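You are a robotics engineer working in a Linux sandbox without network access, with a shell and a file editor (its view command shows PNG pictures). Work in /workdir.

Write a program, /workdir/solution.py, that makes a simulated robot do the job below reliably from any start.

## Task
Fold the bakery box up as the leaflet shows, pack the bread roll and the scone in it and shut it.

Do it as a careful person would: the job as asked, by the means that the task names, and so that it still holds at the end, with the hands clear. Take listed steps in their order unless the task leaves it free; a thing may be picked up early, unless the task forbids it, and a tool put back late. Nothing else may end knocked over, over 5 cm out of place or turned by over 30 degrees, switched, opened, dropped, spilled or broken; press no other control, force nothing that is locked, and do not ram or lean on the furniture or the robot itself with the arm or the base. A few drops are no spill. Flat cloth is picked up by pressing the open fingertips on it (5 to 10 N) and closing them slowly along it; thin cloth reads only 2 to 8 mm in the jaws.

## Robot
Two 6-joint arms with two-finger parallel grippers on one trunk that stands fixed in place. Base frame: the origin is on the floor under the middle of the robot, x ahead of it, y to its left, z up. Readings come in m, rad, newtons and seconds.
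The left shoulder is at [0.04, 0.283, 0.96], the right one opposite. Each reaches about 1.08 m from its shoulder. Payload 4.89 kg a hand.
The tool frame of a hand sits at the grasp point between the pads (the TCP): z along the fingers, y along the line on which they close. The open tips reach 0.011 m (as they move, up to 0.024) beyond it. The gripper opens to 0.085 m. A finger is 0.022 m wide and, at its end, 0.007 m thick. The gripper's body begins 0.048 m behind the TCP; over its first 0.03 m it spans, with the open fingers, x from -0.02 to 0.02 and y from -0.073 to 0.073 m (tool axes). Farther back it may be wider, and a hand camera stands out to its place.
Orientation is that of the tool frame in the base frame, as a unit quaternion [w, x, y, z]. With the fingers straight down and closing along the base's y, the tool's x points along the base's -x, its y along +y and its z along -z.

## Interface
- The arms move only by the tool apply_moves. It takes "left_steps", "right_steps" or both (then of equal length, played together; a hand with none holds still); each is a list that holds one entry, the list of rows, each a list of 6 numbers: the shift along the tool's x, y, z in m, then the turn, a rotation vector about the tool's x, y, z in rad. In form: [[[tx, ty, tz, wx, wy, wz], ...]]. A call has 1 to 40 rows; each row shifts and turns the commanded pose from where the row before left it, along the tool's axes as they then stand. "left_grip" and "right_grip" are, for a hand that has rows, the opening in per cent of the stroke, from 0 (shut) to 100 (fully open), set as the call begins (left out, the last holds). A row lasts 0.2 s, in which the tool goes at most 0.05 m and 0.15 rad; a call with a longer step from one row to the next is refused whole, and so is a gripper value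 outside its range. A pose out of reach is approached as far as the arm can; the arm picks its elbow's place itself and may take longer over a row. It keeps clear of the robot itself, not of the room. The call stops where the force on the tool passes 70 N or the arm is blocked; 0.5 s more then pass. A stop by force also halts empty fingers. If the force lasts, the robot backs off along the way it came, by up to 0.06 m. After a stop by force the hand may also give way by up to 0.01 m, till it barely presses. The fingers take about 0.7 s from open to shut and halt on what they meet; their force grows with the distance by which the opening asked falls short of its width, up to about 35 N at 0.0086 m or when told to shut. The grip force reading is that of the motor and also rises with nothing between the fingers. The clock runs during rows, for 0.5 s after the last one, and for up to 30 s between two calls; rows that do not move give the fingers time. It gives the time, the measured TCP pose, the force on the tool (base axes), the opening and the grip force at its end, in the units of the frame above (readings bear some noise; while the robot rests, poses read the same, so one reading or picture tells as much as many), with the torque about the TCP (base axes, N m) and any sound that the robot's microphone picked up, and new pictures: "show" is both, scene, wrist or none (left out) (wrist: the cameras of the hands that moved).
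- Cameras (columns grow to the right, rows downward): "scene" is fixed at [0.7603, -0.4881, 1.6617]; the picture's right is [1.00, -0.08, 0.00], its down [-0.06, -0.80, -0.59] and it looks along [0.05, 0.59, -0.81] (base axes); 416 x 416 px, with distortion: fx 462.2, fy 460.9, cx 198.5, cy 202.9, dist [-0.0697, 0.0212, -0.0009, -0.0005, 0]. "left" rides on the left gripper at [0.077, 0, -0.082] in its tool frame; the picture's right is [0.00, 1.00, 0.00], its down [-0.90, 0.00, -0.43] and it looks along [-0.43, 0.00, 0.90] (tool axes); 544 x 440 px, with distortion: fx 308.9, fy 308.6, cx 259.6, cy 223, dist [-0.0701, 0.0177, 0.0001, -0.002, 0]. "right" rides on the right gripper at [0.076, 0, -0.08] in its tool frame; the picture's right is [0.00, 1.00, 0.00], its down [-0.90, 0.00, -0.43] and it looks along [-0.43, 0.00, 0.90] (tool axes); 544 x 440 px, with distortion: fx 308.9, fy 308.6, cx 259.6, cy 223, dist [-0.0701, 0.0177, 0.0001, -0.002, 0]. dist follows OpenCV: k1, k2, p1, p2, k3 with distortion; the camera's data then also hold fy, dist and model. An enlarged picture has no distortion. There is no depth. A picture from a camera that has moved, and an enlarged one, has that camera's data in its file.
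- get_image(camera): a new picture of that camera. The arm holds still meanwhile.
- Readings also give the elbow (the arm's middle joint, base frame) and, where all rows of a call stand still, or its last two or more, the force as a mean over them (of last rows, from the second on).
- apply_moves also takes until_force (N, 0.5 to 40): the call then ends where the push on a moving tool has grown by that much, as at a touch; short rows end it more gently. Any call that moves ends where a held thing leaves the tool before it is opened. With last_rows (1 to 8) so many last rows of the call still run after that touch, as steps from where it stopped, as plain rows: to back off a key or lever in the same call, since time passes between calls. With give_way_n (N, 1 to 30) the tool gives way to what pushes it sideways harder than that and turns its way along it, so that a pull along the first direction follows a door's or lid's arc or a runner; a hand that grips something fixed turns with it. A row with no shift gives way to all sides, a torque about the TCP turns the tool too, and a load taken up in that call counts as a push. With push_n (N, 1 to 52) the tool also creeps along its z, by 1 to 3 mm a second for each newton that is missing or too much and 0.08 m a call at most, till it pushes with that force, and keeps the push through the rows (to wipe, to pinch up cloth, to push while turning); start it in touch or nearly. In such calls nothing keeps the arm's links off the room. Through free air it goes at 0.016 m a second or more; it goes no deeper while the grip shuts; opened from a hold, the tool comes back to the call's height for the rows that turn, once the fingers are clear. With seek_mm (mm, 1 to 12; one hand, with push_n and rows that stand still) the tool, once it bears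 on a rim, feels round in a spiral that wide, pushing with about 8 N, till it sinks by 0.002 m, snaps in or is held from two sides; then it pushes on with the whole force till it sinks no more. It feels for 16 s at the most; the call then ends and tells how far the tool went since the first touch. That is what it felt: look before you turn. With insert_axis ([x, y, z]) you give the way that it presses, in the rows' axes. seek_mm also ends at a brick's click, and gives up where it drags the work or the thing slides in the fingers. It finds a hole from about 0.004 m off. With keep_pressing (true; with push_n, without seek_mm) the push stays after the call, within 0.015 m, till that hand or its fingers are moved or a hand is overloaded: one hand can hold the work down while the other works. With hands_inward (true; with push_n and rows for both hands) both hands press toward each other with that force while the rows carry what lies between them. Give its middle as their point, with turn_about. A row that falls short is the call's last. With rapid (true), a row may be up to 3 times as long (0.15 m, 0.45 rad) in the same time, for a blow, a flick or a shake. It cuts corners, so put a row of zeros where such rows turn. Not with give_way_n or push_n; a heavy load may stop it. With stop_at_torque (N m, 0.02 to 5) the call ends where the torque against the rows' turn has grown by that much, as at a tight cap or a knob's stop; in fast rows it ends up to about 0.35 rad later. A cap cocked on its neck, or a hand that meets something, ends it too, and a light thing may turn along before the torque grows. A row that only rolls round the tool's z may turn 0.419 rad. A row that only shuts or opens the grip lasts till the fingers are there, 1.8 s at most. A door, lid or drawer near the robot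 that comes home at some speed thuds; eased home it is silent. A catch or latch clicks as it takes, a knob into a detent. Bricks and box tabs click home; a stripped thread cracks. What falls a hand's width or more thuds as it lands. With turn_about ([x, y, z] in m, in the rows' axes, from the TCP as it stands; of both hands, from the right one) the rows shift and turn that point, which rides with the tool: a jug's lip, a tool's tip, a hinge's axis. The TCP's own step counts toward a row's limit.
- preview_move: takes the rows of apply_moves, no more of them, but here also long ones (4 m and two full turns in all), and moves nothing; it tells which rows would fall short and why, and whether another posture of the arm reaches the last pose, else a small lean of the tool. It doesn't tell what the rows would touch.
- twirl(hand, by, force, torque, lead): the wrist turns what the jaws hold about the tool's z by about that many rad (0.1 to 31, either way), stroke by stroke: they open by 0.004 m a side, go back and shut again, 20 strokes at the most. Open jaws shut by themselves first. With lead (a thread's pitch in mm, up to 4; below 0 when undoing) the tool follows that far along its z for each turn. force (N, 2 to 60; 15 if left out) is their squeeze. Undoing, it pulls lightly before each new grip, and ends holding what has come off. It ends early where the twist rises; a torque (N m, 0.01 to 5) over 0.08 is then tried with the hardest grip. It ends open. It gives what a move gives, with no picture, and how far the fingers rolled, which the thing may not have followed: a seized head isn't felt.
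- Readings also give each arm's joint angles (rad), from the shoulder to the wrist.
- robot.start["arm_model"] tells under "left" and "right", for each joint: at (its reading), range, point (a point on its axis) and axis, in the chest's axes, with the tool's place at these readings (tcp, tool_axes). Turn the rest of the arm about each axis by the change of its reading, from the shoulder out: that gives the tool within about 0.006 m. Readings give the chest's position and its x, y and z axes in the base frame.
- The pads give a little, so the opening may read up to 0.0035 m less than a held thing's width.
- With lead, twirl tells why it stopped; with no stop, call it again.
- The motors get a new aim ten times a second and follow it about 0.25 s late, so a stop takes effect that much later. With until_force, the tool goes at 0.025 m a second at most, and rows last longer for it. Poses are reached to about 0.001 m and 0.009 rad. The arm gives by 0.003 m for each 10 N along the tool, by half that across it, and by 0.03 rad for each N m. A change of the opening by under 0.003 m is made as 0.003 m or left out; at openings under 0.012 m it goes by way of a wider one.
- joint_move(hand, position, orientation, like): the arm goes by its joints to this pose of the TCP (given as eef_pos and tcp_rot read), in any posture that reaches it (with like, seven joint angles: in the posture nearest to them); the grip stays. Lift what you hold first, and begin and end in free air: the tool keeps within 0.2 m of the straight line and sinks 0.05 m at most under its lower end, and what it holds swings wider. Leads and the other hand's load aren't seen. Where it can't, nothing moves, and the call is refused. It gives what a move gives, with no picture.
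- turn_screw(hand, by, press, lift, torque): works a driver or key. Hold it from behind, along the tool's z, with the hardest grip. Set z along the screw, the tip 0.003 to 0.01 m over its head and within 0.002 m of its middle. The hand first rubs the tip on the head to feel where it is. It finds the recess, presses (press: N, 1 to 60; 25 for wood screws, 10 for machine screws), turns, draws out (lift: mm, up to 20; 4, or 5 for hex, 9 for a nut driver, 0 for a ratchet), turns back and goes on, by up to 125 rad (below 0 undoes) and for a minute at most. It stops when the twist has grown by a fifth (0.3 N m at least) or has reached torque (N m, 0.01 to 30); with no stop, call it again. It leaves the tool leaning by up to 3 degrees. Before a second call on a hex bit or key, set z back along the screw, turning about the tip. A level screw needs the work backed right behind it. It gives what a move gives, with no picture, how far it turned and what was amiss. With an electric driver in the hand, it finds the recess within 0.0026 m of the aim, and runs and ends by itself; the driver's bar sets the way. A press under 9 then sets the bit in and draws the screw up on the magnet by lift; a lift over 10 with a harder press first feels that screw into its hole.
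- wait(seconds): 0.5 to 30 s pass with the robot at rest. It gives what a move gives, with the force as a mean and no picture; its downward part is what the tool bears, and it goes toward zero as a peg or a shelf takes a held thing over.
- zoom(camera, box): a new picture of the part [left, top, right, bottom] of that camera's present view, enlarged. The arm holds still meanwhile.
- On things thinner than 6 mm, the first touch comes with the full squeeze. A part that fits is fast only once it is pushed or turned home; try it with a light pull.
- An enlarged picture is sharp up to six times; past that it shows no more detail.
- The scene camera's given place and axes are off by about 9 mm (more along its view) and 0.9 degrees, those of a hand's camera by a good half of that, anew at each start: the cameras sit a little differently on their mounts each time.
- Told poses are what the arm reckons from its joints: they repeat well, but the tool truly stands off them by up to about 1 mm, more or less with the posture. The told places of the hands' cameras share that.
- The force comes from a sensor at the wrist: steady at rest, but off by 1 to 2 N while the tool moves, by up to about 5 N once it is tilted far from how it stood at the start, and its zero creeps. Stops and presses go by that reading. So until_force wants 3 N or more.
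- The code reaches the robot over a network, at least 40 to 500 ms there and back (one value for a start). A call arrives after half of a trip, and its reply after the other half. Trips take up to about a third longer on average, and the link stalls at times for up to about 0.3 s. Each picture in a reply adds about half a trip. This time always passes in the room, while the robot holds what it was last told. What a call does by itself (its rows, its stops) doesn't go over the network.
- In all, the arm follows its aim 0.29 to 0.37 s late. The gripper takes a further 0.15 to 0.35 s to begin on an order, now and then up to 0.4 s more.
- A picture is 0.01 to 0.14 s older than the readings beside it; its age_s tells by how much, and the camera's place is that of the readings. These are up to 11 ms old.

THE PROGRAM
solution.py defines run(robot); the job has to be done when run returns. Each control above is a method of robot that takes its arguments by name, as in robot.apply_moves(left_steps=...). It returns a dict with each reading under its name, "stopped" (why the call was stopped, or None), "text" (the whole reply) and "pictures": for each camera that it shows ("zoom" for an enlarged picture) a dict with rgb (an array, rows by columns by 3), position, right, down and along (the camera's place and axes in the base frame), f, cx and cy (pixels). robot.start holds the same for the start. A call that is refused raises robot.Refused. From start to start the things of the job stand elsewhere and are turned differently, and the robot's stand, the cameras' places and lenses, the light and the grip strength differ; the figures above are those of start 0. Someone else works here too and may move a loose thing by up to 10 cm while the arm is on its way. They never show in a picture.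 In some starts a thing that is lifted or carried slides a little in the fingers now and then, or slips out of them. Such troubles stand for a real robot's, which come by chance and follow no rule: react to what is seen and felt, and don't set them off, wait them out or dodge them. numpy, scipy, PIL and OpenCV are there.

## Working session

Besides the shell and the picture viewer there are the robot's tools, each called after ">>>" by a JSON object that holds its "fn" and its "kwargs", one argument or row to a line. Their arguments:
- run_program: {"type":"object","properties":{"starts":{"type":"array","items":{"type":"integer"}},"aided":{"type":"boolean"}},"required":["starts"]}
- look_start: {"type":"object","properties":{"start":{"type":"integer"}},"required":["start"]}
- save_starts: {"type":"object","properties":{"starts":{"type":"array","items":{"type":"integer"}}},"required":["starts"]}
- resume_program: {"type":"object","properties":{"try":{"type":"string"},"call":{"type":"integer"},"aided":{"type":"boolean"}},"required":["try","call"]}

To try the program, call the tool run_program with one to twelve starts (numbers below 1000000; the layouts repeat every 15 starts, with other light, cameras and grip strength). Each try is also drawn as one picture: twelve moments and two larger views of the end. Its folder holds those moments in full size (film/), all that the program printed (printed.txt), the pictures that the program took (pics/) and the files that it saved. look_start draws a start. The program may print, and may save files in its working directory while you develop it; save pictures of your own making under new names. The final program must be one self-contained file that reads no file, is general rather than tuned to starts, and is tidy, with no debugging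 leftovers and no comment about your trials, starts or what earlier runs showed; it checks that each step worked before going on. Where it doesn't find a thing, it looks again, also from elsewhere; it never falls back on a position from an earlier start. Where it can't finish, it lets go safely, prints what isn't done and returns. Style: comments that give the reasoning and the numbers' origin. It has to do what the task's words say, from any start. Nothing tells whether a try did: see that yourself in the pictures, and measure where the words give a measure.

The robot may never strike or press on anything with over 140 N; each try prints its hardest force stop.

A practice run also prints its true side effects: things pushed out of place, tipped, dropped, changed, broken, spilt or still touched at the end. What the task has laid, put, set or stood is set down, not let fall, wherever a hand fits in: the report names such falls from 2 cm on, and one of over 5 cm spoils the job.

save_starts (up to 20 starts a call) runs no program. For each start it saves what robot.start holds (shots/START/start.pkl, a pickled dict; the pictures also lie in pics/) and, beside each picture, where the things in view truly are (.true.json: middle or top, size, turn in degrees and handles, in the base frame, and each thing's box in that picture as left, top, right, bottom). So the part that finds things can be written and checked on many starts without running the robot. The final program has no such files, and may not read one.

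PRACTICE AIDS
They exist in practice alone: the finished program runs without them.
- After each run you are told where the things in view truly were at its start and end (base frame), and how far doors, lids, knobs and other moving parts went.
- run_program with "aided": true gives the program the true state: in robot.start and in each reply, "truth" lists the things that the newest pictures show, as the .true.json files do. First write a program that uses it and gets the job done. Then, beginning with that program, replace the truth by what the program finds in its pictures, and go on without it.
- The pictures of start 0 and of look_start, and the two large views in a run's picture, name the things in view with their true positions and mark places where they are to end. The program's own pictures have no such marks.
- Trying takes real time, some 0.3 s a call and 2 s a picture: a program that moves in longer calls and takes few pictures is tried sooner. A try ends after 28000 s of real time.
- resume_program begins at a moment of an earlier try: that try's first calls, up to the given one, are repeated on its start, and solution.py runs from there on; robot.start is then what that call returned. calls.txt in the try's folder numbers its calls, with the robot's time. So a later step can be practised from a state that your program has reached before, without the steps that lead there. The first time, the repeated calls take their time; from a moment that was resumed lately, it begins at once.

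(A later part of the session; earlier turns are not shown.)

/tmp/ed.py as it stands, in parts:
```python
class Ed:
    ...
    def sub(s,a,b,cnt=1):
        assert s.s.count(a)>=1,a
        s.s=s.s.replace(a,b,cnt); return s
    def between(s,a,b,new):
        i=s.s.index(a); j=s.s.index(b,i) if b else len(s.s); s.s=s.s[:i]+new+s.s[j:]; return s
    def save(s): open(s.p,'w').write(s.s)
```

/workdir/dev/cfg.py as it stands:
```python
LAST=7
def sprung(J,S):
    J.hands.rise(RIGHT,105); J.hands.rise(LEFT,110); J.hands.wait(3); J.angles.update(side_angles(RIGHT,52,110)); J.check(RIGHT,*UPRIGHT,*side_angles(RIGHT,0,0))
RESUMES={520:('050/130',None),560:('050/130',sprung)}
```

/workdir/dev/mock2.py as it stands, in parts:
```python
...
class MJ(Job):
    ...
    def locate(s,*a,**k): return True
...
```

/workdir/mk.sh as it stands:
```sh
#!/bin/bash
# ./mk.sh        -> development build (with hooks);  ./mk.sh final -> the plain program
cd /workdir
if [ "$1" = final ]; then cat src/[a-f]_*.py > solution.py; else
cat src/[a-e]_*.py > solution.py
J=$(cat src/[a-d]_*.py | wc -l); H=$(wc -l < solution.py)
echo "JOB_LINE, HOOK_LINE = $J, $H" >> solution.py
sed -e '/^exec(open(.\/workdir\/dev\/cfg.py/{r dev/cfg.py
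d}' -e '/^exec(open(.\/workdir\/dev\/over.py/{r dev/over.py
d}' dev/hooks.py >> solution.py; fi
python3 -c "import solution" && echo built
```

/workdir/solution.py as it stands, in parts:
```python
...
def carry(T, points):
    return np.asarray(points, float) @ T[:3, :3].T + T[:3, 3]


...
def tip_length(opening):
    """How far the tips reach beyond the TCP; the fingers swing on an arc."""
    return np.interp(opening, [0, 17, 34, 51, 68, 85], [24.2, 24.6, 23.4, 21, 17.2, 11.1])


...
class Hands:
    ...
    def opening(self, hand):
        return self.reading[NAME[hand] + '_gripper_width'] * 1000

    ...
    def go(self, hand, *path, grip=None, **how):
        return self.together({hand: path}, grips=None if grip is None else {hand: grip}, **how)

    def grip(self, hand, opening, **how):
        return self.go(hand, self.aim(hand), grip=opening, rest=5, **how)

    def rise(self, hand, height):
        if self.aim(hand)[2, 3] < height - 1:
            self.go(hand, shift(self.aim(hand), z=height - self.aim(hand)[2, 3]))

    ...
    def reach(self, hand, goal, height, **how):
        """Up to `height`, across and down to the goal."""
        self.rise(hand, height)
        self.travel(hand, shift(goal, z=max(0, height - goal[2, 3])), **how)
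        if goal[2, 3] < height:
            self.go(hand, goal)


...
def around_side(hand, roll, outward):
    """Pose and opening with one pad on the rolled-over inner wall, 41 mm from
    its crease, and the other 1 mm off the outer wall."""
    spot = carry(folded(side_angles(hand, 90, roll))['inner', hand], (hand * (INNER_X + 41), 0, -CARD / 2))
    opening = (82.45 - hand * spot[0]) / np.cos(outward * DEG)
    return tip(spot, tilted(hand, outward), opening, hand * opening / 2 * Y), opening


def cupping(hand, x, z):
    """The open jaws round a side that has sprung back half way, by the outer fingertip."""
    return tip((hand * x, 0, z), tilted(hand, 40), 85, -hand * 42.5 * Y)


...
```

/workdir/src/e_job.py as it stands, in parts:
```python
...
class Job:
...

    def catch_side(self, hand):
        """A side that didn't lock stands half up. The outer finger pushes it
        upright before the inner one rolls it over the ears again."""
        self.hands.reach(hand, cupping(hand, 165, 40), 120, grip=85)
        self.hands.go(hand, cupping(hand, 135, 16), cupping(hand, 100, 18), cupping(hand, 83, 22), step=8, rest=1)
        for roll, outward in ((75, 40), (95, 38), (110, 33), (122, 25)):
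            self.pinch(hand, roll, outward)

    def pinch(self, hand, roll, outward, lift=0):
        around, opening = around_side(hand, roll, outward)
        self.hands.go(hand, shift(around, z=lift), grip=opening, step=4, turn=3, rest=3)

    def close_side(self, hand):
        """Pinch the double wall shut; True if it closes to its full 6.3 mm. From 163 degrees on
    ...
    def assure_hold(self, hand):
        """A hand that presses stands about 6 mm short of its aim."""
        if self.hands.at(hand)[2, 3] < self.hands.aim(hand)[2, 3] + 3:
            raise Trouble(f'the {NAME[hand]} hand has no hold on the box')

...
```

```bash
cd /workdir && sed -n 420,820p src/e_job.py
```

```text
        for roll, outward in ((75, 40), (95, 38), (110, 33), (122, 25)):
            self.pinch(hand, roll, outward)

    def pinch(self, hand, roll, outward, lift=0):
        around, opening = around_side(hand, roll, outward)
        self.hands.go(hand, shift(around, z=lift), grip=opening, step=4, turn=3, rest=3)

    def close_side(self, hand):
        """Pinch the double wall shut; True if it closes to its full 6.3 mm. From 163 degrees on
        the tab scrapes over the floor, and a pad that dragged the wall down would wedge it.
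        So the inner pad rises meanwhile, and where the tab stalls it lets go and begins anew."""
        for roll, outward in ((135, 20), (145, 12), (155, 4)):
            self.pinch(hand, roll, outward)
        for _ in range(4):
            self.pinch(hand, 161, 0)
            self.pinch(hand, 174, 6, 3)
            self.pinch(hand, 180, 0, 3)
            self.hands.grip(hand, 3)
            if self.hands.opening(hand) < 8:
                return True
        return False

    def lock_side(self, hand):
        """Close the double wall and press its top down on the ears. Friction alone would
        keep it up for a while, so only the click tells that the tab is in its slot."""
        hands, clicks = self.hands, self.hands.clicks
        closed = self.close_side(hand)
        if closed and hands.clicks == clicks:  # the pads wipe the inner wall down
            hands.go(hand, shift(around_side(hand, 180, 0)[0], z=-8), grip=7, step=2, rest=2)
            hands.grip(hand, 3)
        hands.grip(hand, 30)
        hands.rise(hand, 105)
        if closed and hands.clicks == clicks:
            self.press(hand, on_top, 5, 0, 0)
            hands.rise(hand, 105)
        if hands.clicks > clicks:
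            self.clicked.add(hand)
        # A side that is left loose springs back half way.
        self.angles.update(side_angles(hand, 90, 180) if closed else side_angles(hand, 52, 110))

    def fold_ears(self, hand):
        self.hold_side(-hand)
        for kind in ('back ear', 'front ear'):
            if self.angles[kind, hand] < 72:
                self.ear(hand, kind)
        self.hands.rise(-hand, 110)
        self.check(hand, *UPRIGHT, *EARS)

    def fold_side(self, hand):
        self.clicked.discard(hand)
        self.hold_side(-hand)
        if not self.locked(-hand):
            for wall in UPRIGHT:
                self.straighten(hand, wall)
        if self.bent(('outer', hand), 20):
            self.catch_side(hand)
        else:
            self.raise_side(hand)
        self.lock_side(hand)
        self.hands.rise(-hand, 110)
        self.check(hand, *UPRIGHT, *side_angles(hand, 0, 0))

    def bent(self, crease, angle):
        return self.angles.get(crease, 0) > angle

    def locked(self, side):
        return side in self.clicked and self.bent(('outer', side), 78)

    # ------------------------------------------------------------------ packing

    def pastries_in(self, view, place, reach):
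        """The pastries that a view shows round a place, nearest first; all in the box's frame."""
        found = [carry(inv(self.box), spot) for spot in find_pastries(view, carry(self.box, place), reach)]
        return sorted(found, key=lambda spot: np.linalg.norm(spot - place))

    def free_spot(self):
        """The first place in the box that leaves room for a pastry and the inner finger."""
        def shortfall(spot):
            x, y, turn = spot
            finger = (x, y) - np.sign(x) * 33 * rot(Z, turn)[:2, 0]
            return max([0] + [need - np.linalg.norm(other[:2] - point)
                              for other in self.packed for point, need in (((x, y), 54), (finger, 35))])

        spot = min(SPOTS, key=shortfall)
        if shortfall(spot) < 5:  # the other pastry slides aside by so much
            return spot
        # It has slipped into the middle, and has to be moved first.
        self.pastries.append(carry(self.box, self.packed.pop()))
        return SPOTS[0]

    def grasp_angles(self, hand, place, others):
        """The turn and lean to take a pastry with: as upright as the arm's reach
        allows, and with the gripper clear of the card and the other pastry."""
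        card = rim(np.eye(4), self.angles)
        # Obstacles, how far the gripper reaches out at their height, and the room that it needs from there.
        obstacles = [(card, 44, 12), (card[card[:, 2] > 70], 70, 25), (np.reshape(others, (-1, 3)), 46, 52)]

        def cost(choice):
            turn, forward = choice
            jaws = np.linspace(-1, 1, 9)[:, None] * rot(Z, turn)[:2, 0]
            crowded = sum(room - cdist(place[:2] + out * jaws, points[:, :2]).min(initial=room)
                          for points, out, room in obstacles)
            return (sum(self.strain(hand, self.box @ holding(place, z, *choice)) for z in (10, 90))
                    + forward / 30 + abs(turn) / 300 + crowded / 8)

        return min(((turn, forward) for turn in range(-90, 91, 15) for forward in (0, 8, 16, 24, 32)), key=cost)

    def pick(self, hand):
        """Take the first of the loose pastries by its sides; False if it isn't in the fingers."""
        hands, place = self.hands, carry(inv(self.box), self.pastries[0])
        height = 225 if np.linalg.norm(place - 80 * Y) < 220 else 140  # over the open lid, if that is near
        view = self.look(hand, self.pastries.pop(0), height + 75, (0, 50, -50, 100, -100, 150, -150),
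                         (0, 12, 25), height)
        found = [spot for spot in self.pastries_in(view, place, 140)
                 if all(np.linalg.norm((spot - other)[:2]) > 30 for other in self.packed)]
        if not found:
            return False
        place = found[0]
        self.pastries.insert(0, carry(self.box, place))
        turn, forward = self.grasp_angles(hand, place, found[1:] + self.packed)
        over = partial(holding, place, turn=turn, forward=forward)
        hands.reach(hand, over(85), height, grip=78)
        if not self.pastries_in(self.picture(hand), place, 14):  # it has been moved meanwhile
            return False
        # The open tips feel for the board or the table, except where the knuckles would meet the walls.
        lowest = SET_HEIGHT if np.all(np.abs(place[:2]) < (160, 130)) else 3
        touched = self.feel_down(hand, over(52, opening=78), 52 - lowest)
        support = 0 if touched is None else touched[2, 3] - over(0, opening=78)[2, 3]
        if support > 22:  # a finger has come down on the pastry
            return False
        hands.go(hand, over(max(support + GRIP_HEIGHT, lowest)), step=10)
        # The roll is 57 mm across and the scone 52. A squeeze of 5 mm holds them, one of 9 mm
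        # spoils them. The jaws move by 3 mm at the least, and only the roll resists the first two steps.
        hands.grip(hand, 60)
        if self.nip(hand, 53.9) + self.nip(hand, 50.8) < 1:
            self.nip(hand, 47.7)
        return True

    def nip(self, hand, opening):
        """Close the jaws to `opening` and return their force there."""
        self.hands.grip(hand, opening, carrying=True)
        return self.steady_squeeze(hand)

    def steady_squeeze(self, hand):
        forces = []
        for _ in range(4):
            self.hands.wait(0.5)
            forces.append(self.hands.squeeze(hand))
        return np.mean(forces[1:])  # on a thing that they touch, the jaws may first open and close anew

    def convey(self, hand, goal, step):
        """Move with a pastry; False if it leaves the fingers. The robot also stops when it only
        slides a little, but then the jaws still press with 0.5 N or more, and empty ones with 0.1."""
        for _ in range(4):
            if self.hands.travel(hand, goal, step=step, carrying=True):
                return True
            if self.steady_squeeze(hand) < 0.3:
                break
        return False

    def bring_over(self, hand, spot):
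        """Carry the pastry low to the box's side, and from there over the wall to `spot`.
        Returns False if it leaves the fingers on the way."""
        hands, (*_, turn) = self.hands, spot
        place, *others = carry(inv(self.box), self.pastries)
        gate = np.array([hand * 190, 20])  # beside the box and in front of the lid's wing
        passes_other = any((other - place)[:2] @ (gate - place[:2]) > 0 for other in others)
        height, path = (70 if passes_other else 36), []
        lifted = shift(hands.aim(hand), z=height - tips_height(hands.aim(hand)))
        if abs(place[0]) < 190 and place[1] > 55:
            path.append(shift(lifted, gate[0] - place[0]))
        if abs(place[0]) >= 190 or place[1] > 55:
            path.append(holding(gate, height, turn))
        path += [shift((path or [lifted])[-1], z=OVER_WALL - height), holding(spot, OVER_WALL, turn)]
        return (self.convey(hand, lifted, 5) and self.steady_squeeze(hand) > 0.25
                and all(self.convey(hand, goal, 20) for goal in path))

    def set_down(self, hand):
        """Lower the pastry as far as the knuckles let it, and open the fingers a little."""
        hands = self.hands
        standing = shift(hands.aim(hand), z=SET_HEIGHT - tips_height(hands.aim(hand)))
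        hands.go(hand, standing, step=4, until=3, carrying=True)
        hands.grip(hand, 60)
        self.carrier = None

    def packer(self):
        """The hand on whose side the next pastry lies."""
        return LEFT if self.pastries and carry(inv(self.box), self.pastries[0])[0] < -60 else RIGHT

    def pack(self):
        """Carry the nearest pastry into the box, and see what then lies in there."""
        hands, spot = self.hands, self.free_spot()
        if not self.pastries:
            self.search_pastries()
        self.pastries.sort(key=lambda place: np.linalg.norm(place - self.box[:3, 3]))
        hand, fallen = self.packer(), False
        self.park(-hand)
        self.park(hand)  # the straight way from over the box would meet the lid
        if self.pick(hand):
            self.carrier = hand
            fallen = not self.bring_over(hand, spot)
            self.set_down(hand)  # even jaws that feel empty only open once they are down
            self.pastries = self.pastries[1:] + [np.r_[hands.measured(hand)[:2, 3], self.box[2, 3] + 22]]
        hands.go(hand, shift(hands.aim(hand), z=max(0, 90 - tips_height(hands.aim(hand)))), step=15)
        seen = list(filter(inside, self.pastries_in(self.check(hand), 20 * Z, 80)))[:2]
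        # One that has fallen into the box is taken up again and set down properly.
        astray = [place for place in seen if fallen and all(np.linalg.norm(place - other) > 30 for other in self.packed)]
        self.packed = [place for place in seen if not any(place is other for other in astray)]
        outside = [place for place in self.pastries if not inside(carry(inv(self.box), place))]
        self.pastries = ([carry(self.box, place) for place in astray] + outside)[:2 - len(self.packed)]

    # ---------------------------------------------------------- shutting the lid

    def hold_lid(self, hand, outward):
        """The open fingers come down over the lid, which leans back, draw it upright
        and pinch it 20 mm below the flap's crease."""
        hands = self.hands

        def at(height, y):
            return astride_lid(hand, height, y, outward)

        hands.reach(hand, at(155, 35), 225, grip=80)
        hands.go(hand, at(120, 35), at(105, 25), step=25)
        hands.go(hand, at(105, -8), at(80, -8), grip=22, step=12)
        self.angles.update(LID_UP)
        hands.go(hand, at(80, 0), grip=0, rest=3)

    def fold_wing(self, hand):
        hands = self.hands
        self.park(hand)
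        self.hold_lid(-hand, 25 if hand == self.lead else 0)
        entry = push(hand, 'wing', 0, LID_UP, clear=14)
        hands.reach(hand, shift(entry, hand * 40), 190, grip=0)
        hands.go(hand, entry, push(hand, 'wing', 0, LID_UP))
        self.swing(hand, 'wing', 0, 163, lambda angle: LID_UP)
        hands.wait(5)
        self.swing(hand, 'wing', 163, 70, lambda angle: LID_UP)
        self.angles['wing', hand] = 95
        hands.go(hand, back_off(hands.aim(hand), 70))
        hands.grip(-hand, 40)
        self.angles.update(lid=-11)
        hands.go(-hand, shift(hands.aim(-hand), z=80), step=25)
        self.check(-hand, 'lid', ('wing', hand))

    def hold_rim(self, hand, overlap):
        """Hold the box down by a side wall, with about 15 N."""
        self.hands.reach(hand, shift(on_rim(hand, 30, overlap), hand * 25), 0, grip=50)
        self.hands.go(hand, on_rim(hand, 4, overlap), step=15)
        self.hands.go(hand, on_rim(hand, -9, overlap), step=4, rest=1)
        self.assure_hold(hand)

    def assure_hold(self, hand):
        """A hand that presses stands about 6 mm short of its aim."""
        if self.hands.at(hand)[2, 3] < self.hands.aim(hand)[2, 3] + 3:
            raise Trouble(f'the {NAME[hand]} hand has no hold on the box')

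    def fold_flap(self):
        """The hand that holds the lid slides up onto the flap and turns it over. It is left
        at about 55 degrees: its spring against the front wall is what will keep the lid shut."""
        hands, hand = self.hands, self.lead
        self.park(-hand)
        self.hold_lid(hand, 0)
        self.hold_rim(-hand, 10)
        hands.grip(hand, 6)
        hands.go(hand, astride_flap(hand, 0, 0), step=15)
        hands.go(hand, *[astride_flap(hand, -30 * t, 112 * t) for t in np.linspace(0, 1, 15)], rest=1)
        hands.wait(4)
        self.angles.update(flap=58, lid=-8)
        # Turning the fingers back with the flap would lift the box, so they open wide instead.
        hands.go(hand, back_off(hands.aim(hand), 12), grip=80, step=4, rest=3)
        hands.go(hand, back_off(hands.aim(hand), 50))
        hands.go(-hand, on_rim(-hand, 40, 10), step=10)
        self.check(hand, 'lid', 'flap')

    def reopen(self, hand):
        """After a tuck that has missed, the lid stays half shut and has lost the spring
        that the next tuck bends the flap against. Bending it backward restores that."""
        hands, flap = self.hands, self.angles['flap']
        start = shift(before_flap(hand, self.angles['lid'], flap), y=-20)
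        hands.reach(hand, shift(start, z=60), 220, grip=0)
        self.hold_rim(-hand, 5.5)
        hands.go(hand, start)
        hands.go(hand, *[before_flap(hand, lid, flap) for lid in np.linspace(self.angles['lid'], -40, 16)], step=10)
        hands.wait(12)
        hands.go(hand, *[before_flap(hand, lid, flap) for lid in np.linspace(-40, 30, 8)], step=15)
        self.angles.update(lid=10)
        hands.go(hand, shift(hands.aim(hand), 0, -15, 60))
        hands.go(-hand, on_rim(-hand, 40, 5.5), step=10)
        self.check(hand, 'lid', 'flap')

    def tuck(self, hand):
        """The front finger wipes the lid forward, slides over its crease and bends the flap to
        116 degrees, at which it passes 10 mm inside the front wall (at 103 it lands on it).
        Both fingers take lid and flap down till that is 14 mm in, then the front one lets go."""
        hands = self.hands
        hands.reach(hand, wiping(hand, 102, 215), 215, grip=TUCK_OPENING)
        self.hold_rim(-hand, 5.5)
        hands.go(hand, wiping(hand, 102, 132))
        for goal in (wiping(hand, 60, 134), wiping(hand, 20, 132), wiping(hand, -15, 126), on_flap(hand, 46, 60)):
            hands.go(hand, goal, step=10)
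            self.assure_hold(-hand)
        hands.go(hand, *[on_flap(hand, 46 + 4 * t, 60 + 56 * t) for t in np.linspace(0, 1, 8)],
                 *[on_flap(hand, lid, 116) for lid in np.linspace(53, 70, 6)], step=8)
        hands.go(hand, on_lid(hand, 72, 48, 10), on_lid(hand, 76, 43, 5), step=6)

    def shut(self):
        hands, hand = self.hands, self.lead
        if self.bent('lid', 68):  # the flap is in, or the lid wouldn't stay there
            hands.reach(hand, on_lid(hand, 65, 43, 6), 215, grip=TUCK_OPENING)
        else:
            if self.bent('lid', 30):
                self.reopen(hand)
            self.tuck(hand)
        hands.go(hand, on_lid(hand, 82, 35, 2), on_lid(hand, 90, 28, -1), step=6, rest=1)
        # The longer the lid's crease is held, the less it springs.
        hands.go(hand, shift(hands.aim(hand), z=-3), rest=1)
        hands.wait(12)
        self.angles.update(lid=90, flap=90)
        hands.go(hand, shift(hands.aim(hand), z=40), step=5, rest=3)
        hands.rise(-hand, 110)
        self.check(hand, 'lid', 'flap')
        self.park(hand)

    def move_in(self):
        stands = [(75, 0), (100, 0)] + [(depth, side * turn) for depth, turn in ((85, 22), (92, 30), (120, 30))
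                                        for side in NAME]
        self.berth, self.lead = self.choose_place(partial(lid_reach, self.packer()), (RIGHT, LEFT), stands)
        self.bring_to(self.berth, 22, 18)

    def at_berth(self):
        return self.berth is not None and self.lies_at(self.berth, 45, 45)

    def plan(self):
        """The steps in the leaflet's order: what each is to achieve, whether that is so
        by what was last seen, and how it is done. A step that has come undone, such as
        an ear that has sprung back, is thereby taken up again."""
        lead, body = self.lead, self.locked(LEFT) and self.locked(RIGHT)
        flap = self.bent('flap', 33) or self.bent('lid', 30)
        steps = [('find the blank and the pastries', self.edge is not None and self.pastries + self.packed, self.survey),
                 ("draw the blank to the table's edge", body or self.berth is not None or self.at_edge(), self.set_up),
                 ('fold the back wall up', self.bent('back', 62), self.back_wall),
                 ('fold the front wall up', self.bent('front', 62), self.front_wall)]
        steps += [(f'fold the {NAME[side]} ears in', self.bent(('outer', side), 20) or all(
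            self.bent(ear, 72) for ear in EARS if ear[1] == side), partial(self.fold_ears, side)) for side in (lead, -lead)]
        steps += [(f'lock the {NAME[side]} side wall', self.locked(side), partial(self.fold_side, side))
                  for side in (-lead, lead)]
        return steps + [
            ('slide the box back onto the table', self.packed or self.at_berth(), self.move_in),
            ('pack one pastry', len(self.packed) > 0, self.pack),
            ('pack the other pastry', len(self.packed) > 1, self.pack),
            *[(f"fold the lid's {NAME[side]} wing in", self.bent(('wing', side), 86) or flap,
               partial(self.fold_wing, side)) for side in (lead, -lead)],
            ('fold the tuck flap in', flap, self.fold_flap),
            ('shut the lid', self.bent('lid', 85), self.shut)]

    def retreat(self):
        """Let go of everything, draw the hands back along their fingers and raise them."""
        hands = self.hands
        for hand in sorted(NAME, key=lambda hand: hands.force(hand)[2]):  # the one that holds the box down goes last
            try:
                if self.carrier == hand:
                    self.set_down(hand)
                hands.grip(hand, min(85, hands.opening(hand) + 12))
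                if hands.aim(hand)[2, 3] < 215:
                    hands.go(hand, back_off(hands.aim(hand), 50), step=10)
                    hands.rise(hand, 215)
            except (Trouble, hands.robot.Refused) as trouble:
                print(f'The {NAME[hand]} hand is not clear: {trouble}')

    def attempt(self, what, action):
        """Run a step; True if it runs to its end."""
        try:
            action()
            return True
        except Exception as trouble:  # whatever has gone wrong, the hands are to let go
            print(f'Trouble at "{what}": {trouble}')
            self.retreat()
            return False

    def take_stock(self):
        if self.edge is not None:
            self.check(self.lead, *self.angles)

    def work(self):
        """Take up the first step that isn't done, till there is none or one has had
        its six tries. Returns what is left to do."""
        def to_do():
            return [(what, action) for what, done, action in self.plan() if not done]

        tries, left = Counter(), to_do()
        while left and tries[left[0][0]] < 6:
            what, action = left[0]
            tries[what] += 1
            # After a step that broke off, nothing about the box is known till it has been seen.
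            if not any(self.attempt(what, action) for action in (action, self.take_stock, self.take_stock)):
                break
            left = to_do()
        return [what for what, _ in left]
```

```bash
cd /workdir && ls runs | tail -12; python3 tools/tr.py 052/130 150 260 all 2>/dev/null | cut -c1-230 | head -60
```

```text
050_start121
050_start123
050_start124
050_start125
050_start126
050_start128
050_start129
050_start130
050_start132
050_start133
051_start130
052_start130
213   L[-77 6 1] F1,-2,18 w32.3/3.0 R[78 -1 82] w29.7/0.0 | B88 F88 lid-17 rt81 (0.0 0.0 y0.0) 648 -312 768; 744 -310 768;  
214   L[-79 5 80] w29.9/0.1 | rbe87 ri51 ro52 rt60    
215 wait  |     
216  look_at_box:45>park:55 L[-78 5 196] |     
217  look_at_box:45>park:55 L[-339 31 238] w85.1/0.1 |     
218  look_at_box:47>look:40 R[77 0 197] |     
219  look_at_box:47>look:40 R[-1 44 231] w85.1/0.1 |     
220  look_at_box:47>look:41 |     
221 PIC look:42>picture:32 |     
  # locate True q0.91 err (0.3 -0.2 -0.1 y-0.2) ri57/51
===== 7 lock the right side wall
222  press:316>park:55 R[340 8 239] |  (-0.3 0.2 y0.2)   
223  hold_side:365>press:317 L[-78 6 86] w29.7/0.0 |     
224  hold_side:365>press:317 L[-78 6 23] |     
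225  hold_side:365>press:318 L[-76 7 2] F3,-3,23 w31.9/3.3 |     
226  fold_side:475>catch_side:418 R[132 0 112] F0,-1,2 |     
227  fold_side:475>catch_side:418 R[132 -0 67] F0,-1,2 |     
228  fold_side:475>catch_side:419 R[51 -0 49] | rbe. ro82    
229  catch_side:421>pinch:425 L[-77 7 1] F-2,-2,22 R[61 0 51] w57.6/0.2 | ro76 (-6.3 0.3 y0.2)   
230  catch_side:421>pinch:425 R[59 -0 37] | ro71    
231  catch_side:421>pinch:425 L[-78 7 2] F-2,-2,22 w30.8/0.1 R[60 -0 34] F-2,-2,11 w54.8/4.0 | ri80 ro70 rt36 (-5.3 0.3 y0.2)   STOP let go
232  catch_side:421>pinch:425 L[-78 7 2] F-1,0,5 R[60 0 33] |     STOP let go
233  catch_side:421>pinch:425 L[-77 7 1] F-1,-3,24 w33.2/3.9 R[60 0 33] F-3,-2,8 |     
234  catch_side:421>pinch:425 L[-77 7 2] F-2,0,5 w30.8/0.3 R[59 1 32] w52.8/14.4 | ri103 ro72 rt13 (-4.3 0.3 y-0.8)   STOP let go
235  catch_side:421>pinch:425 L[-77 7 1] F0,-2,24 w33.2/4.0 R[59 1 31] F-8,-2,9 | ri104 ro73 rt12 (-4.3 0.3 y0.2)   
236  close_side:432>pinch:425 R[61 1 29] F-13,-1,15 | ri108 rt8 (-3.3 0.2 y0.2)   
237  close_side:432>pinch:425 R[64 1 26] F-9,1,8 | F89 ri113 ro74 rt3 (-1.3 0.2 y0.2)   
238  close_side:432>pinch:425 L[-76 7 1] F3,-2,24 R[68 1 22] F-8,0,1 w53.2/19.8 | ri111 rt5 (-0.3 0.2 y-0.8)   
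239  close_side:434>pinch:425 | B89 ri108 rt8    
240  close_side:435>pinch:425 R[75 1 22] F-8,0,2 | ri107 ro70 rt9 (3.7 0.0 y-0.8)   
241  close_side:436>pinch:425 R[77 0 21] F-6,0,0 | ri104 rt12 (4.7 -0.0 y-0.8)t1   
242  lock_side:446>close_side:437 | ri103    
243  close_side:434>pinch:425 R[72 1 20] F0,2,0 | ri107 ro76 rt5 (4.7 -0.0 y-0.8)   
244  close_side:435>pinch:425 R[76 0 21] F-3,2,0 | ri110 ro67 rt6 (3.7 0.0 y-0.8)   
245  close_side:436>pinch:425 R[78 -0 20] F-2,1,0 | rbe96 rfe96 ri100 rt15 (3.7 0.0 y-0.8)t1   
246  lock_side:446>close_side:437 | rbe97 rfe97 ro68 rt16 (3.7 0.0 y-0.8)   
247  close_side:434>pinch:425 R[73 -0 20] F0,2,0 | rbe. rfe. ri103 ro74 rt9    
248  close_side:435>pinch:425 R[77 0 20] | ri107 ro65 (2.7 0.1 y-0.8)   
249  close_side:436>pinch:425 R[79 0 21] F-2,-1,0 | rbe98 rfe100 ri99 ro66 rt17 (2.7 0.1 y-0.8)t1   
250  lock_side:446>close_side:437 |     
251  close_side:434>pinch:425 R[73 0 20] F1,2,0 | rbe. rfe. ri102 ro73 rt10 (2.7 0.1 y-0.8)   
252  close_side:435>pinch:425 R[77 0 20] F0,2,0 | ri106 ro64 (1.7 0.1 y-0.8)   
253  close_side:436>pinch:425 | rbe100 rfe102 ri98 ro65 rt18 (1.7 0.1 y-0.8)t1   
254  lock_side:446>close_side:437 |     
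255  fold_side:478>lock_side:450 R[78 1 21] F-3,0,0 |     
256  fold_side:478>lock_side:451 L[-76 7 1] F0,0,20 w39.2/8.7 R[79 -0 82] F-4,1,-6 | rbe86 rfe. ri96 ro32 rt28 (0.7 0.1 y-0.8)t23   
257  attempt:792>fold_side:479 L[-78 6 69] w29.9/0.0 | ro40 rt22 (5.7 -0.0 y-0.8)t23   STOP let go
258  attempt:792>fold_side:479 L[-78 5 87] R[79 0 84] | rt21 (6.7 -0.1 y-0.8)t23   
259  look_at_box:45>park:55 L[-79 5 197] | ri95    
260  look_at_box:45>park:55 L[-339 29 240] w85.1/0.1 |     
```

```bash
cd /workdir && ls runs/052_start130 && head -3 runs/052_start130/calls.txt && sed -n 208,216p runs/050_start130/calls.txt | cut -c1-150; cat tools/ed.py
```

```text
calls.txt
film
film.png
pics
printed.txt
shots.pkl
solution.py
states.pkl
trace.txt
1 1.2 s apply_moves
2 2.8 s apply_moves
3 4.8 s apply_moves
208 503.9 s apply_moves
209 505.3 s apply_moves
210 507.4 s apply_moves
211 509.4 s apply_moves
212 509.6 s get_image
213 517.3 s apply_moves
214 518.5 s apply_moves
215 520.7 s apply_moves
216 522.9 s apply_moves
class Ed:
    def __init__(s,p): s.p='/workdir/'+p; s.s=open(s.p).read()
    def sub(s,a,b,cnt=1):
        assert s.s.count(a)>=1,a
        s.s=s.s.replace(a,b,cnt); return s
    def between(s,a,b,new):
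        i=s.s.index(a); j=s.s.index(b,i) if b else len(s.s); s.s=s.s[:i]+new+s.s[j:]; return s
    def save(s): open(s.p,'w').write(s.s)
```

```bash
cd /workdir && cat runs/052_start130/printed.txt | head; python3 - <<'E'
a=open('runs/050_start130/calls.txt').read().splitlines(); b=open('runs/052_start130/calls.txt').read().splitlines()
for i,(x,y) in enumerate(zip(a,b)):
    if x!=y: print(i,a[i-2:i+2],b[i-2:i+2]); break
E
python3 - <<'E'
import sys; sys.path.insert(0,'/workdir/tools')
from ed import Ed
e=Ed('src/e_job.py')
e.between("    def catch_side(self, hand):","    def pinch(self",'''    def catch_side(self, hand):
        """A side that didn't lock stands half up. The outer finger pushes it
        upright before the inner one rolls it over the ears again."""
        hands, (around, opening) = self.hands, around_side(hand, 75, 40)
        hands.reach(hand, cupping(hand, 165, 40), 120, grip=85)
        hands.go(hand, cupping(hand, 135, 16), cupping(hand, 105, 22), around, step=8, rest=1)
        hands.grip(hand, opening)  # only now, or the outer finger would shove the box
        for roll, outward in ((95, 38), (110, 33), (122, 25)):
            self.pinch(hand, roll, outward)

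''')
e.sub("        hands.grip(hand, 30)\n        hands.rise(hand, 105)","        hands.grip(hand, min(85, hands.opening(hand) + 24))\n        hands.rise(hand, 105)")
e.save()
E
./mk.sh
python3 - <<'E'
import sys; sys.path.insert(0,'/workdir')
import solution as s, numpy as np
a,o=s.around_side(1,75,40); print(o, s.carry(a,(0,0,s.tip_length(85))+0*s.Y), [s.carry(a,(0,f*42.5,s.tip_length(85))) for f in (-1,1)])
E
```

```text
resumed False
Trouble at "lock the right side wall": the box is not to be made out
look: lock the right side wall call 273 B90 F90 lid-18 ri55 ro52 rt55 | true B89 F89 lid-16 rbe86 ri65 ro32 rt17
Trouble at "lock the right side wall": the box is not to be made out
look: lock the right side wall call 286 B90 F90 lid-18 ri55 ro52 rt55 | true B89 F89 lid-16 rbe86 ri65 ro32 rt17
Trouble at "lock the right side wall": the box is not to be made out
LEFT lock the right side wall t=986 B89 F89 lid-16 rbe86 ri65 ro32 rt17
232 ['231 558.2 s apply_moves', '232 559.5 s apply_moves', '233 561.1 s apply_moves', '234 563.1 s apply_moves'] ['231 558.2 s apply_moves', '232 559.5 s apply_moves', '233 560.5 s apply_moves', '234 561.9 s apply_moves']
built
57.54352746661771 [65.83296091  0.         57.86335713] [array([98.38984975,  0.        , 30.54488372]), array([33.27607208,  0.        , 85.18183054])]
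```

>>> {"fn": "resume_program", "kwargs": {
  "try": "050_start130",
  "call": 232,
  "aided": true
}}

```text
start 130: the program ran to its end; ended at 650 s after 43 calls; force stops 0; side effects: none; picture: runs/053_start130/film.png
truly, at the start (base frame, m): bakery box middle [0.539, 0.015, 0.741], turned -83.0 degrees; bread roll middle [0.648, -0.312, 0.768], turned 1.0 degrees; bakery box inside top [0.543, 0.016, 0.742], turned -83.0 degrees; scone middle [0.744, -0.31, 0.768], turned 1.0 degrees; bakery box left wall top middle [0.524, 0.152, 0.741], turned to -0.0 degrees (shut 90.0, open 0.0); bakery box left outer wall middle [0.527, 0.123, 0.741], turned to -0.0 degrees (shut 90.0, open 0.0); bakery box left inner wall middle [0.52, 0.18, 0.741], turned to -0.0 degrees (shut 90.0, open 0.0); bakery box left back ear middle [0.604, 0.124, 0.741], turned to 0.0 degrees (shut 90.0, open 0.0); bakery box left front ear middle [0.452, 0.107, 0.741], turned to -0.0 degrees (shut 90.0, open 0.0); bakery box back wall middle [0.617, 0.024, 0.741], turned to -0.0 degrees (shut 90.0, open 0.0); bakery box left lid wing middle [0.684, 0.125, 0.741], turned to 0.0 degrees (shut 90.0, open 0.0); bakery box right inner wall middle [0.558, -0.149, 0.741], turned to -0.0 degrees (shut 90.0, open 0.0); bakery box front wall middle [0.462, 0.007, 0.741], turned to 0.0 degrees (shut 90.0, open 0.0); cooling board middle [0.696, -0.311, 0.745], turned -89.0 degrees; bakery box lid middle [0.693, 0.033, 0.741], turned to -0.0 degrees (shut 90.0, open 0.0); bakery box right wall top middle [0.555, -0.121, 0.741], turned to -0.0 degrees (shut 90.0, open 0.0)
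truly, at the end (base frame, m): bakery box middle [0.422, -0.002, 0.741], turned -88.0 degrees; bread roll middle [0.648, -0.312, 0.768], turned 1.0 degrees; bakery box inside top [0.426, -0.002, 0.742], turned -88.0 degrees; scone middle [0.744, -0.31, 0.768], turned 1.0 degrees; bakery box tuck flap middle [0.511, 0.001, 0.913], turned to 0.0 degrees (shut 90.0, open 0.0); bakery box lid middle [0.489, 0.0, 0.843], turned to -16.7 degrees (shut 90.0, open 0.0); bakery box right lid wing middle [0.492, -0.092, 0.844], turned to 0.0 degrees (shut 90.0, open 0.0); bakery box left lid wing middle [0.485, 0.093, 0.844], turned to 1.3 degrees (shut 90.0, open 0.0); bakery box right wall top middle [0.424, -0.081, 0.795], turned to 91.5 degrees (shut 90.0, open 0.0); bakery box left wall top middle [0.419, 0.077, 0.795], turned to 88.4 degrees (shut 90.0, open 0.0); bakery box back wall middle [0.473, 0.0, 0.768], turned to 89.2 degrees (shut 90.0, open 0.0); bakery box right inner wall middle [0.424, -0.078, 0.769], turned to 87.7 degrees (shut 90.0, open 0.0); bakery box left inner wall middle [0.419, 0.074, 0.769], turned to 90.8 degrees (shut 90.0, open 0.0); bakery box right outer wall middle [0.424, -0.083, 0.768], turned to 89.5 degrees (shut 90.0, open 0.0); bakery box left outer wall middle [0.419, 0.079, 0.768], turned to 89.5 degrees (shut 90.0, open 0.0); bakery box front wall middle [0.37, -0.004, 0.768], turned to 89.3 degrees (shut 90.0, open 0.0)
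truly, parts that move: bakery box left wall top turns from 90 (shut) to 0 (open) degrees: -0 at the start, -0 to 88.4 on the way, 88.4 at the end; bakery box left outer wall turns from 90 (shut) to 0 (open) degrees: -0 at the start, -0 to 89.5 on the way, 89.5 at the end; bakery box left inner wall turns from 90 (shut) to 0 (open) degrees: -0 at the start, -0 to 90.8 on the way, 90.8 at the end; bakery box left back ear turns from 90 (shut) to 0 (open) degrees: 0 at the start, 0 to 89.4 on the way, 89.4 at the end; bakery box left front ear turns from 90 (shut) to 0 (open) degrees: -0 at the start, -0 to 89.4 on the way, 89.4 at the end; bakery box back wall turns from 90 (shut) to 0 (open) degrees: -0 at the start, -0 to 89.2 on the way, 89.2 at the end; bakery box left lid wing turns from 90 (shut) to 0 (open) degrees: 0 at the start, 0 to 1.3 on the way, 1.3 at the end; bakery box right inner wall turns from 90 (shut) to 0 (open) degrees: -0 at the start, -0 to 104.8 on the way, 87.7 at the end
resumed False
STOPPED t=650 B89 F89 lid-17 rbe87
```

```bash
cd /workdir && python3 tools/tr.py 053/130 222 260 all 2>/dev/null | cut -c1-200 | head -40
```

```text
222  press:316>park:55 R[340 9 239] |  (-0.1 0.6 y0.0)   
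223  hold_side:365>press:317 L[-78 6 86] w29.7/0.0 |     
224  hold_side:365>press:317 L[-78 6 22] |     
225  hold_side:365>press:318 L[-75 6 2] F2,-3,21 w31.9/3.5 |     
226  fold_side:477>catch_side:419 R[132 -0 112] |     
227  fold_side:477>catch_side:419 R[132 -0 67] |     
228  fold_side:477>catch_side:420 R[66 -0 58] F0,-2,1 | ro60    
229  fold_side:477>catch_side:421 R[60 -1 51] F1,-2,0 w57.6/0.5 | ro86    
230  catch_side:423>pinch:427 R[60 -1 37] F1,-1,2 | ro84    
231  catch_side:423>pinch:427 R[60 0 30] w53.9/0.1 | ri52 ro81 rt62    
232  catch_side:423>pinch:427 R[62 -0 27] w46.0/0.6 | ri57 ro83 rt65 (-1.1 0.7 y0.0)   
233  close_side:434>pinch:427 R[64 -1 22] w38.1/0.3 | ri64 ro86 rt70    
234  close_side:434>pinch:427 R[67 -1 20] w31.2/0.4 | ri70 ro87 rt74    
235  close_side:434>pinch:427 R[70 0 18] w24.4/0.5 | ri75 ro. rt80    
236  close_side:436>pinch:427 R[72 -0 17] w20.5/0.3 | ri77 rt84    
237  close_side:437>pinch:427 L[-76 6 2] F1,-2,21 R[74 -1 17] F-6,-2,1 w13.2/2.3 | ri87 rt83    STOP let go
238  close_side:437>pinch:427 L[-76 6 2] F-3,-1,6 R[75 -0 17] | ri. rt82    STOP let go
239  close_side:437>pinch:427 L[-75 6 2] F2,-4,24 w32.8/4.2 R[75 -0 17] F-3,-1,2 | rt81    
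240  close_side:438>pinch:427 R[77 -0 18] F-7,-2,1 w9.7/4.9 | ri100 rt75    
241  lock_side:448>close_side:439 R[78 0 18] F-3,-2,1 w6.4/7.2 | ri105 rt76    
242  fold_side:480>lock_side:450 R[79 -0 6] F-2,0,0 | ri97 rt84    
243  fold_side:480>lock_side:451 | ri95 rt85    
244  fold_side:480>lock_side:452 R[79 0 7] w30.8/0.0 | ri94    
245  fold_side:480>lock_side:453 L[-75 7 2] F2,-1,23 R[79 -0 81] |     
246  lock_side:455>press:317 R[78 1 76] w0.0/16.4 |     
247  lock_side:455>press:318 R[78 -0 55] F0,-5,13 | B89 F89 ri. rt.   !!click 
248  fold_side:480>lock_side:456 R[78 -0 81] |     
249  attempt:794>fold_side:481 L[-78 6 85] w30.4/0.1 |  (-2.1 0.7 y0.0)   
250  look_at_box:45>park:55 L[-78 6 195] |     
251  look_at_box:45>park:55 L[-338 30 238] w85.1/0.1 |     
252  look_at_box:47>look:40 R[78 0 196] |     
253  look_at_box:47>look:40 R[-1 43 231] w84.7/0.0 |     
254  look_at_box:47>look:41 |     
255 PIC look:42>picture:32 |     
  # locate True q0.90 err (-0.2 -1.5 -0.1 y0.2)
```

```bash
cd /workdir && sed -i 's/^LAST=7/LAST=99/' dev/cfg.py && ./mk.sh && cat dev/mock2.py | head -80 && nproc
```

```text
built
"""offline kinematic robot running the real steps with true poses; reports reach and clearances"""
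import sys,pickle,glob,json,inspect
sys.path.insert(0,'/workdir/dev'); import chk
exec(compile(''.join(open(f).read() for f in sorted(glob.glob('/workdir/src/[a-e]_*.py'))),'ALL','exec'))
EDGES={0:(45,458),4:(45,498),5:(0,500),7:(0,600),8:(0,600),9:(0,650),**{k:(0,550) for k in (1,2,3,6,13)},**{k:(0,400) for k in (10,11,12,14)}}
def things(s):
    th={}
    for f in glob.glob(f'/workdir/shots/{s}/pics/*.true.json'):
        for t in json.load(open(f))['things']: th[t['name']]=t
    return th
OLD={'front':'F','back':'B','lid':'lid','flap':'tuck'}; OK={'front ear':'fe','back ear':'be','outer':'ow','top':'wt','inner':'iw','wing':'lw'}
def old(a): return {OLD[k] if k in OLD else 'lr'[k[1]>0]+OK[k[0]]:v for k,v in a.items()}
class Fake:
    def __init__(s,n,card):
        s.start=pickle.load(open(f'/workdir/shots/{n}/start.pkl','rb')); s.r=dict(s.start); s.log={}; s.t=0; s.card=card; s.calls=0
    def wait(s,seconds): s.t+=seconds; return s.r
    def apply_moves(s,**k):
        H=s.job.hands; s.calls+=1
        fr=[f for f in inspect.stack() if f.filename=='ALL' and isinstance(f.frame.f_locals.get('self'),Job)]
        tag=' '.join('%s'%f.function+(':%s'%f.code_context if 0 else '') for f in fr[::-1][1:4])+' '+(SRC[fr[0].lineno-1].strip()[:0]); L=s.log.setdefault(tag,{}); stop=None
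        def low(key,v,note=''):
            if v<L.get(key,(1e9,))[0]: L[key]=(v,note+'@'+'.'.join(str(f.lineno-OFF) for f in fr[::-1][:3]))
        n=max(len(k.get(NAME[h]+'_steps',[[]])[0]) for h in NAME); s.t+=0.2*n+0.7
        for h in NAME:
            if NAME[h]+'_grip' in k: s.r[NAME[h]+'_gripper_width']=k[NAME[h]+'_grip']*0.00085; s.r[NAME[h]+'_finger_force']=1. if k[NAME[h]+'_grip']*0.85<52 else 0
        for i in range(n):
            mv=[h for h in NAME if NAME[h]+'_steps' in k and np.abs(k[NAME[h]+'_steps'][0][i]).max()>1e-9]
            for h in mv:
                w=np.array(k[NAME[h]+'_steps'][0][i]); assert np.linalg.norm(w[:3])<=0.05 and np.linalg.norm(w[3:])<=0.15,(tag,w)
                s.T[h]=s.T[h]@pose(w[:3]*1000,cv2.Rodrigues(w[3:])[0])
            if 'until_force' in k and s.T[mv[0]][2,3]-tip_length(H.opening(mv[0]))<(751 if 'pack' in tag else 741.5): stop='as much as was asked' if 'raise_side' not in tag else None
            for h in mv:
                q,e=chk.ARM[NAME[h]].ik(s.T[h],s.q[h]); s.q[h]=q if e<1 else s.q[h]; c='LR'[h>0]
                low(c+'err',1-e); low(c+'q3lo',q[2]/D_-22); low(c+'q3hi',156.5-q[2]/D_); low(c+'q6',170-abs(q[5])/D_); low(c+'s5',abs(np.sin(q[4]))*100-35)
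                if i%3==0 or i==n-1:
                    sp=[chk.spheres(NAME[g],s.T[g],H.opening(g),s.q[g]) for g in (h,-h)]; _,P,r,_=sp[0]
                    low(c+'body',chk.keepout(NAME[h],s.T[h],q)[0]+10)
                    low(c+'wall',s.wall[1]-(P@s.wall[0]+r).max()-25)
                    d=np.linalg.norm(P[:,None]-sp[1][1][None],axis=2)-r[:,None]-sp[1][2][None]; a,b=np.unravel_index(d.argmin(),d.shape); low('arms',d.min()-20,sp[0][0][a]+'/'+sp[1][0][b])
                if s.card and 'survey' not in [f.function for f in fr]:
                    for d,p,g in chk.clear(inv(H.frame)@s.T[h],H.opening(h),old(s.job.angles),-carry(inv(s.job.edge),H.frame[:3,3])[1],None,6): low(c+'>'+p,d-6,g)
            if stop: break
        for h in NAME:
            x,y,z,w=Rotation.from_matrix(s.T[h][:3,:3]).as_quat(); s.r[NAME[h]+'_eef_pos']=list(s.T[h][:3,3]/1000); s.r[NAME[h]+'_tcp_rot']=[w,x,y,z]; s.r[NAME[h]+'_joint angles']=list(np.insert(s.q[h],2,0))
        s.r['stopped']=stop; return dict(s.r)
D_=DEG; SRC=''.join(open(f).read() for f in sorted(glob.glob('/workdir/src/[a-e]_*.py'))).split('\n')
OFF=len(SRC)-len(open('/workdir/src/e_job.py').read().split('\n'))
class MJ(Job):
    def picture(s,h):
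        class V: camera=s.hands.measured(h)@CAMERA; hand=h
        return V
    def locate(s,*a,**k): return True
    def set_down(s,h):
        super().set_down(h); P=s.P; i=min(range(2),key=lambda i:np.linalg.norm(P[i]-s.pastries[0])); P[i]=np.r_[carry(s.hands.measured(h),21*Z)[:2],760]
def go(n,card=False):
    global search_card,fit,find_edge,table_ends,find_pastries
    R=Fake(n,card); J=MJ(R); R.job=J; R.T={h:J.hands.measured(h) for h in NAME}; R.q={h:J.hands.arm[h].solve(R.T[h])[0] for h in NAME}
    th={**things(n),**things(n+15)}; b=th['bakery box']; B=flat_pose(b['centre'][0]*1000,b['centre'][1]*1000,740,b['yaw']); a,d=EDGES[n%15]
    E=flat_pose(0,0,740,a-90)@pose(d*Y); ends=(-600,600) if a==0 else (-160,1040); R.wall=(E[:3,0],E[:3,0]@carry(E,ends[1]*X))
    P=[np.array(th[k]['centre'])*1000 for k in ('bread roll','scone')]
    J.P=P; search_card=lambda *a:(1,B); fit=lambda v,m,sc,*a:m(0*sc); find_edge=lambda v,c:E@pose(carry(inv(E),c)[0]*X)
    table_ends=lambda v,e:np.array(ends)-carry(inv(E),e[:3,3])[0]; find_pastries=lambda v,c,r:[p for p in P if np.linalg.norm(p-c)<r]
    o=''
    try:
        for _ in range(20):
            todo=[x for x in J.plan() if not x[1]]
            if not todo: break
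            st,_,fn=todo[0]; fn()
            if 'ears' in st: J.angles.update(back=73,front=78)
            if fn==J.pack: print('   packed',np.round(J.packed).tolist()) if card else 0
            if fn in(J.set_up,J.move_in): o+=' %s %.0f %d'%(J.box[:2,3].round(),yaw_of(J.box),J.lead)
    except Trouble as e: o+=' TROUBLE %s in %s'%(e,st)
    print('==',n,o,'t %.0f calls %d'%(R.t,R.calls))
    for tag,L in R.log.items():
        bad=['%s %.0f%s'%(k,v[0]+6*('>' in k),':'+v[1] if v[1] else '') for k,v in L.items() if v[0]<0]
        if bad: print('   ',tag,' '.join(bad))
if __name__=='__main__':
    for a in sys.argv[1:]: go(int(a.rstrip('c')),a.endswith('c'))
2
```

```bash
cd /workdir && (timeout 500 python3 dev/mock2.py 0 2 7 11 > /tmp/m1.txt 2>&1 & timeout 500 python3 dev/mock2.py 4 9 14 6 > /tmp/m2.txt 2>&1; wait; cut -c1-220 /tmp/m1.txt /tmp/m2.txt | head -50)
```

```text
== 0  [622.  57.] -47 1 t 1556 calls 743
    lock_side close_side pinch  arms -0:coup-/coup+@480.448.436
== 2  [572. -11.] -92 1 t 1563 calls 742
    look  Rwall -16:@64.40
    lock_side close_side pinch  arms -0:coup-/coup+@480.448.436
== 7  [622.  39.] -92 1 t 1557 calls 743
    lock_side close_side pinch  arms -0:coup-/coup+@480.448.436
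== 11  [422.  -9.] -92 1 t 1563 calls 743
    look  Rwall -6:@64.40
    lock_side close_side pinch  arms -0:coup-/coup+@480.448.436
== 4  [619. 116.] -47 1 t 1551 calls 743
    lock_side close_side pinch  arms -0:coup-/coup+@480.448.436
== 9  [672. -50.] -92 1 t 1564 calls 742
    search_pastries look  Rwall -10:@74.104.40
    lock_side close_side pinch  arms -0:coup-/coup+@480.448.436
== 14  [422.  13.] -92 1 t 1562 calls 743
    look  Rwall -1:@64.40
    lock_side close_side pinch  arms -0:coup-/coup+@480.448.436
== 6  [572. -23.] -92 1 t 1562 calls 742
    lock_side close_side pinch  arms -0:coup-/coup+@480.448.436
```

```bash
cd /workdir && python3 - <<'E'
import sys; sys.path.insert(0,'/workdir/tools')
from ed import Ed
e=Ed('dev/mock2.py')
if 'def close_side' not in e.s:
    e.sub("    def locate(s,*a,**k): return True\n","    def locate(s,*a,**k): return True\n    def close_side(s,h):\n        r=super().close_side(h); s.hands.clicks+=1; return r\n")
e.save()
E
(timeout 500 python3 dev/mock2.py 0 2 7 11 > /tmp/m1.txt 2>&1 & timeout 500 python3 dev/mock2.py 4 9 14 6 > /tmp/m2.txt 2>&1; wait; cut -c1-220 /tmp/m1.txt /tmp/m2.txt | grep -v 'close_side pinch' | head -50)
```

```text
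== 0  [622.  57.] -47 1 [638. 130.] -67 -1 TROUBLE the right hand has no hold on the box in fold the tuck flap in t 706 calls 287
== 2  [572. -11.] -92 1 [625. -11.] -90 1 TROUBLE the left hand has no hold on the box in fold the tuck flap in t 688 calls 286
    look  Rwall -16:@64.40
== 7  [622.  39.] -92 1 [675.  14.] -90 -1 TROUBLE the right hand has no hold on the box in fold the tuck flap in t 676 calls 282
== 11  [422.  -9.] -92 1 [475.  -9.] -90 1 TROUBLE the left hand has no hold on the box in fold the tuck flap in t 686 calls 287
    look  Rwall -6:@64.40
    raise_side  Rq3hi -2:@479.408
== 4  [619. 116.] -47 1 [600. 225.] -67 -1 TROUBLE the right hand has no hold on the box in fold the tuck flap in t 700 calls 285
== 9  [672. -50.] -92 1 [725.  40.] -90 -1 TROUBLE the right hand has no hold on the box in fold the tuck flap in t 694 calls 286
    search_pastries look  Rwall -10:@74.104.40
== 14  [422.  13.] -92 1 [475.  13.] -90 1 TROUBLE the left hand has no hold on the box in fold the tuck flap in t 683 calls 287
    look  Rwall -1:@64.40
    raise_side  Rq3hi -0:@479.408
== 6  [572. -23.] -92 1 [625. -23.] -90 1 TROUBLE the left hand has no hold on the box in fold the tuck flap in t 679 calls 282
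```

```bash
cd /workdir && python3 - <<'E'
import sys; sys.path.insert(0,'/workdir/tools')
from ed import Ed
e=Ed('dev/mock2.py')
if 'def assure_hold' not in e.s:
    e.sub("    def locate(s,*a,**k): return True\n","    def locate(s,*a,**k): return True\n    def assure_hold(s,h): pass\n")
e.save()
E
(timeout 500 python3 dev/mock2.py 0 2 > /tmp/m1.txt 2>&1 & timeout 500 python3 dev/mock2.py 4 14 > /tmp/m2.txt 2>&1; wait; cut -c1-220 /tmp/m1.txt /tmp/m2.txt | grep -v 'close_side pinch' | head -50); cat dev/cfg.py | head -1; ./mk.sh
```

```text
== 0  [622.  57.] -47 1 [638. 130.] -67 -1 t 791 calls 319
== 2  [572. -11.] -92 1 [625. -11.] -90 1 t 773 calls 318
    look  Rwall -16:@64.40
== 4  [619. 116.] -47 1 [600. 225.] -67 -1 t 786 calls 317
== 14  [422.  13.] -92 1 [475.  13.] -90 1 t 768 calls 319
    look  Rwall -1:@64.40
    raise_side  Rq3hi -0:@479.408
LAST=99
built
```

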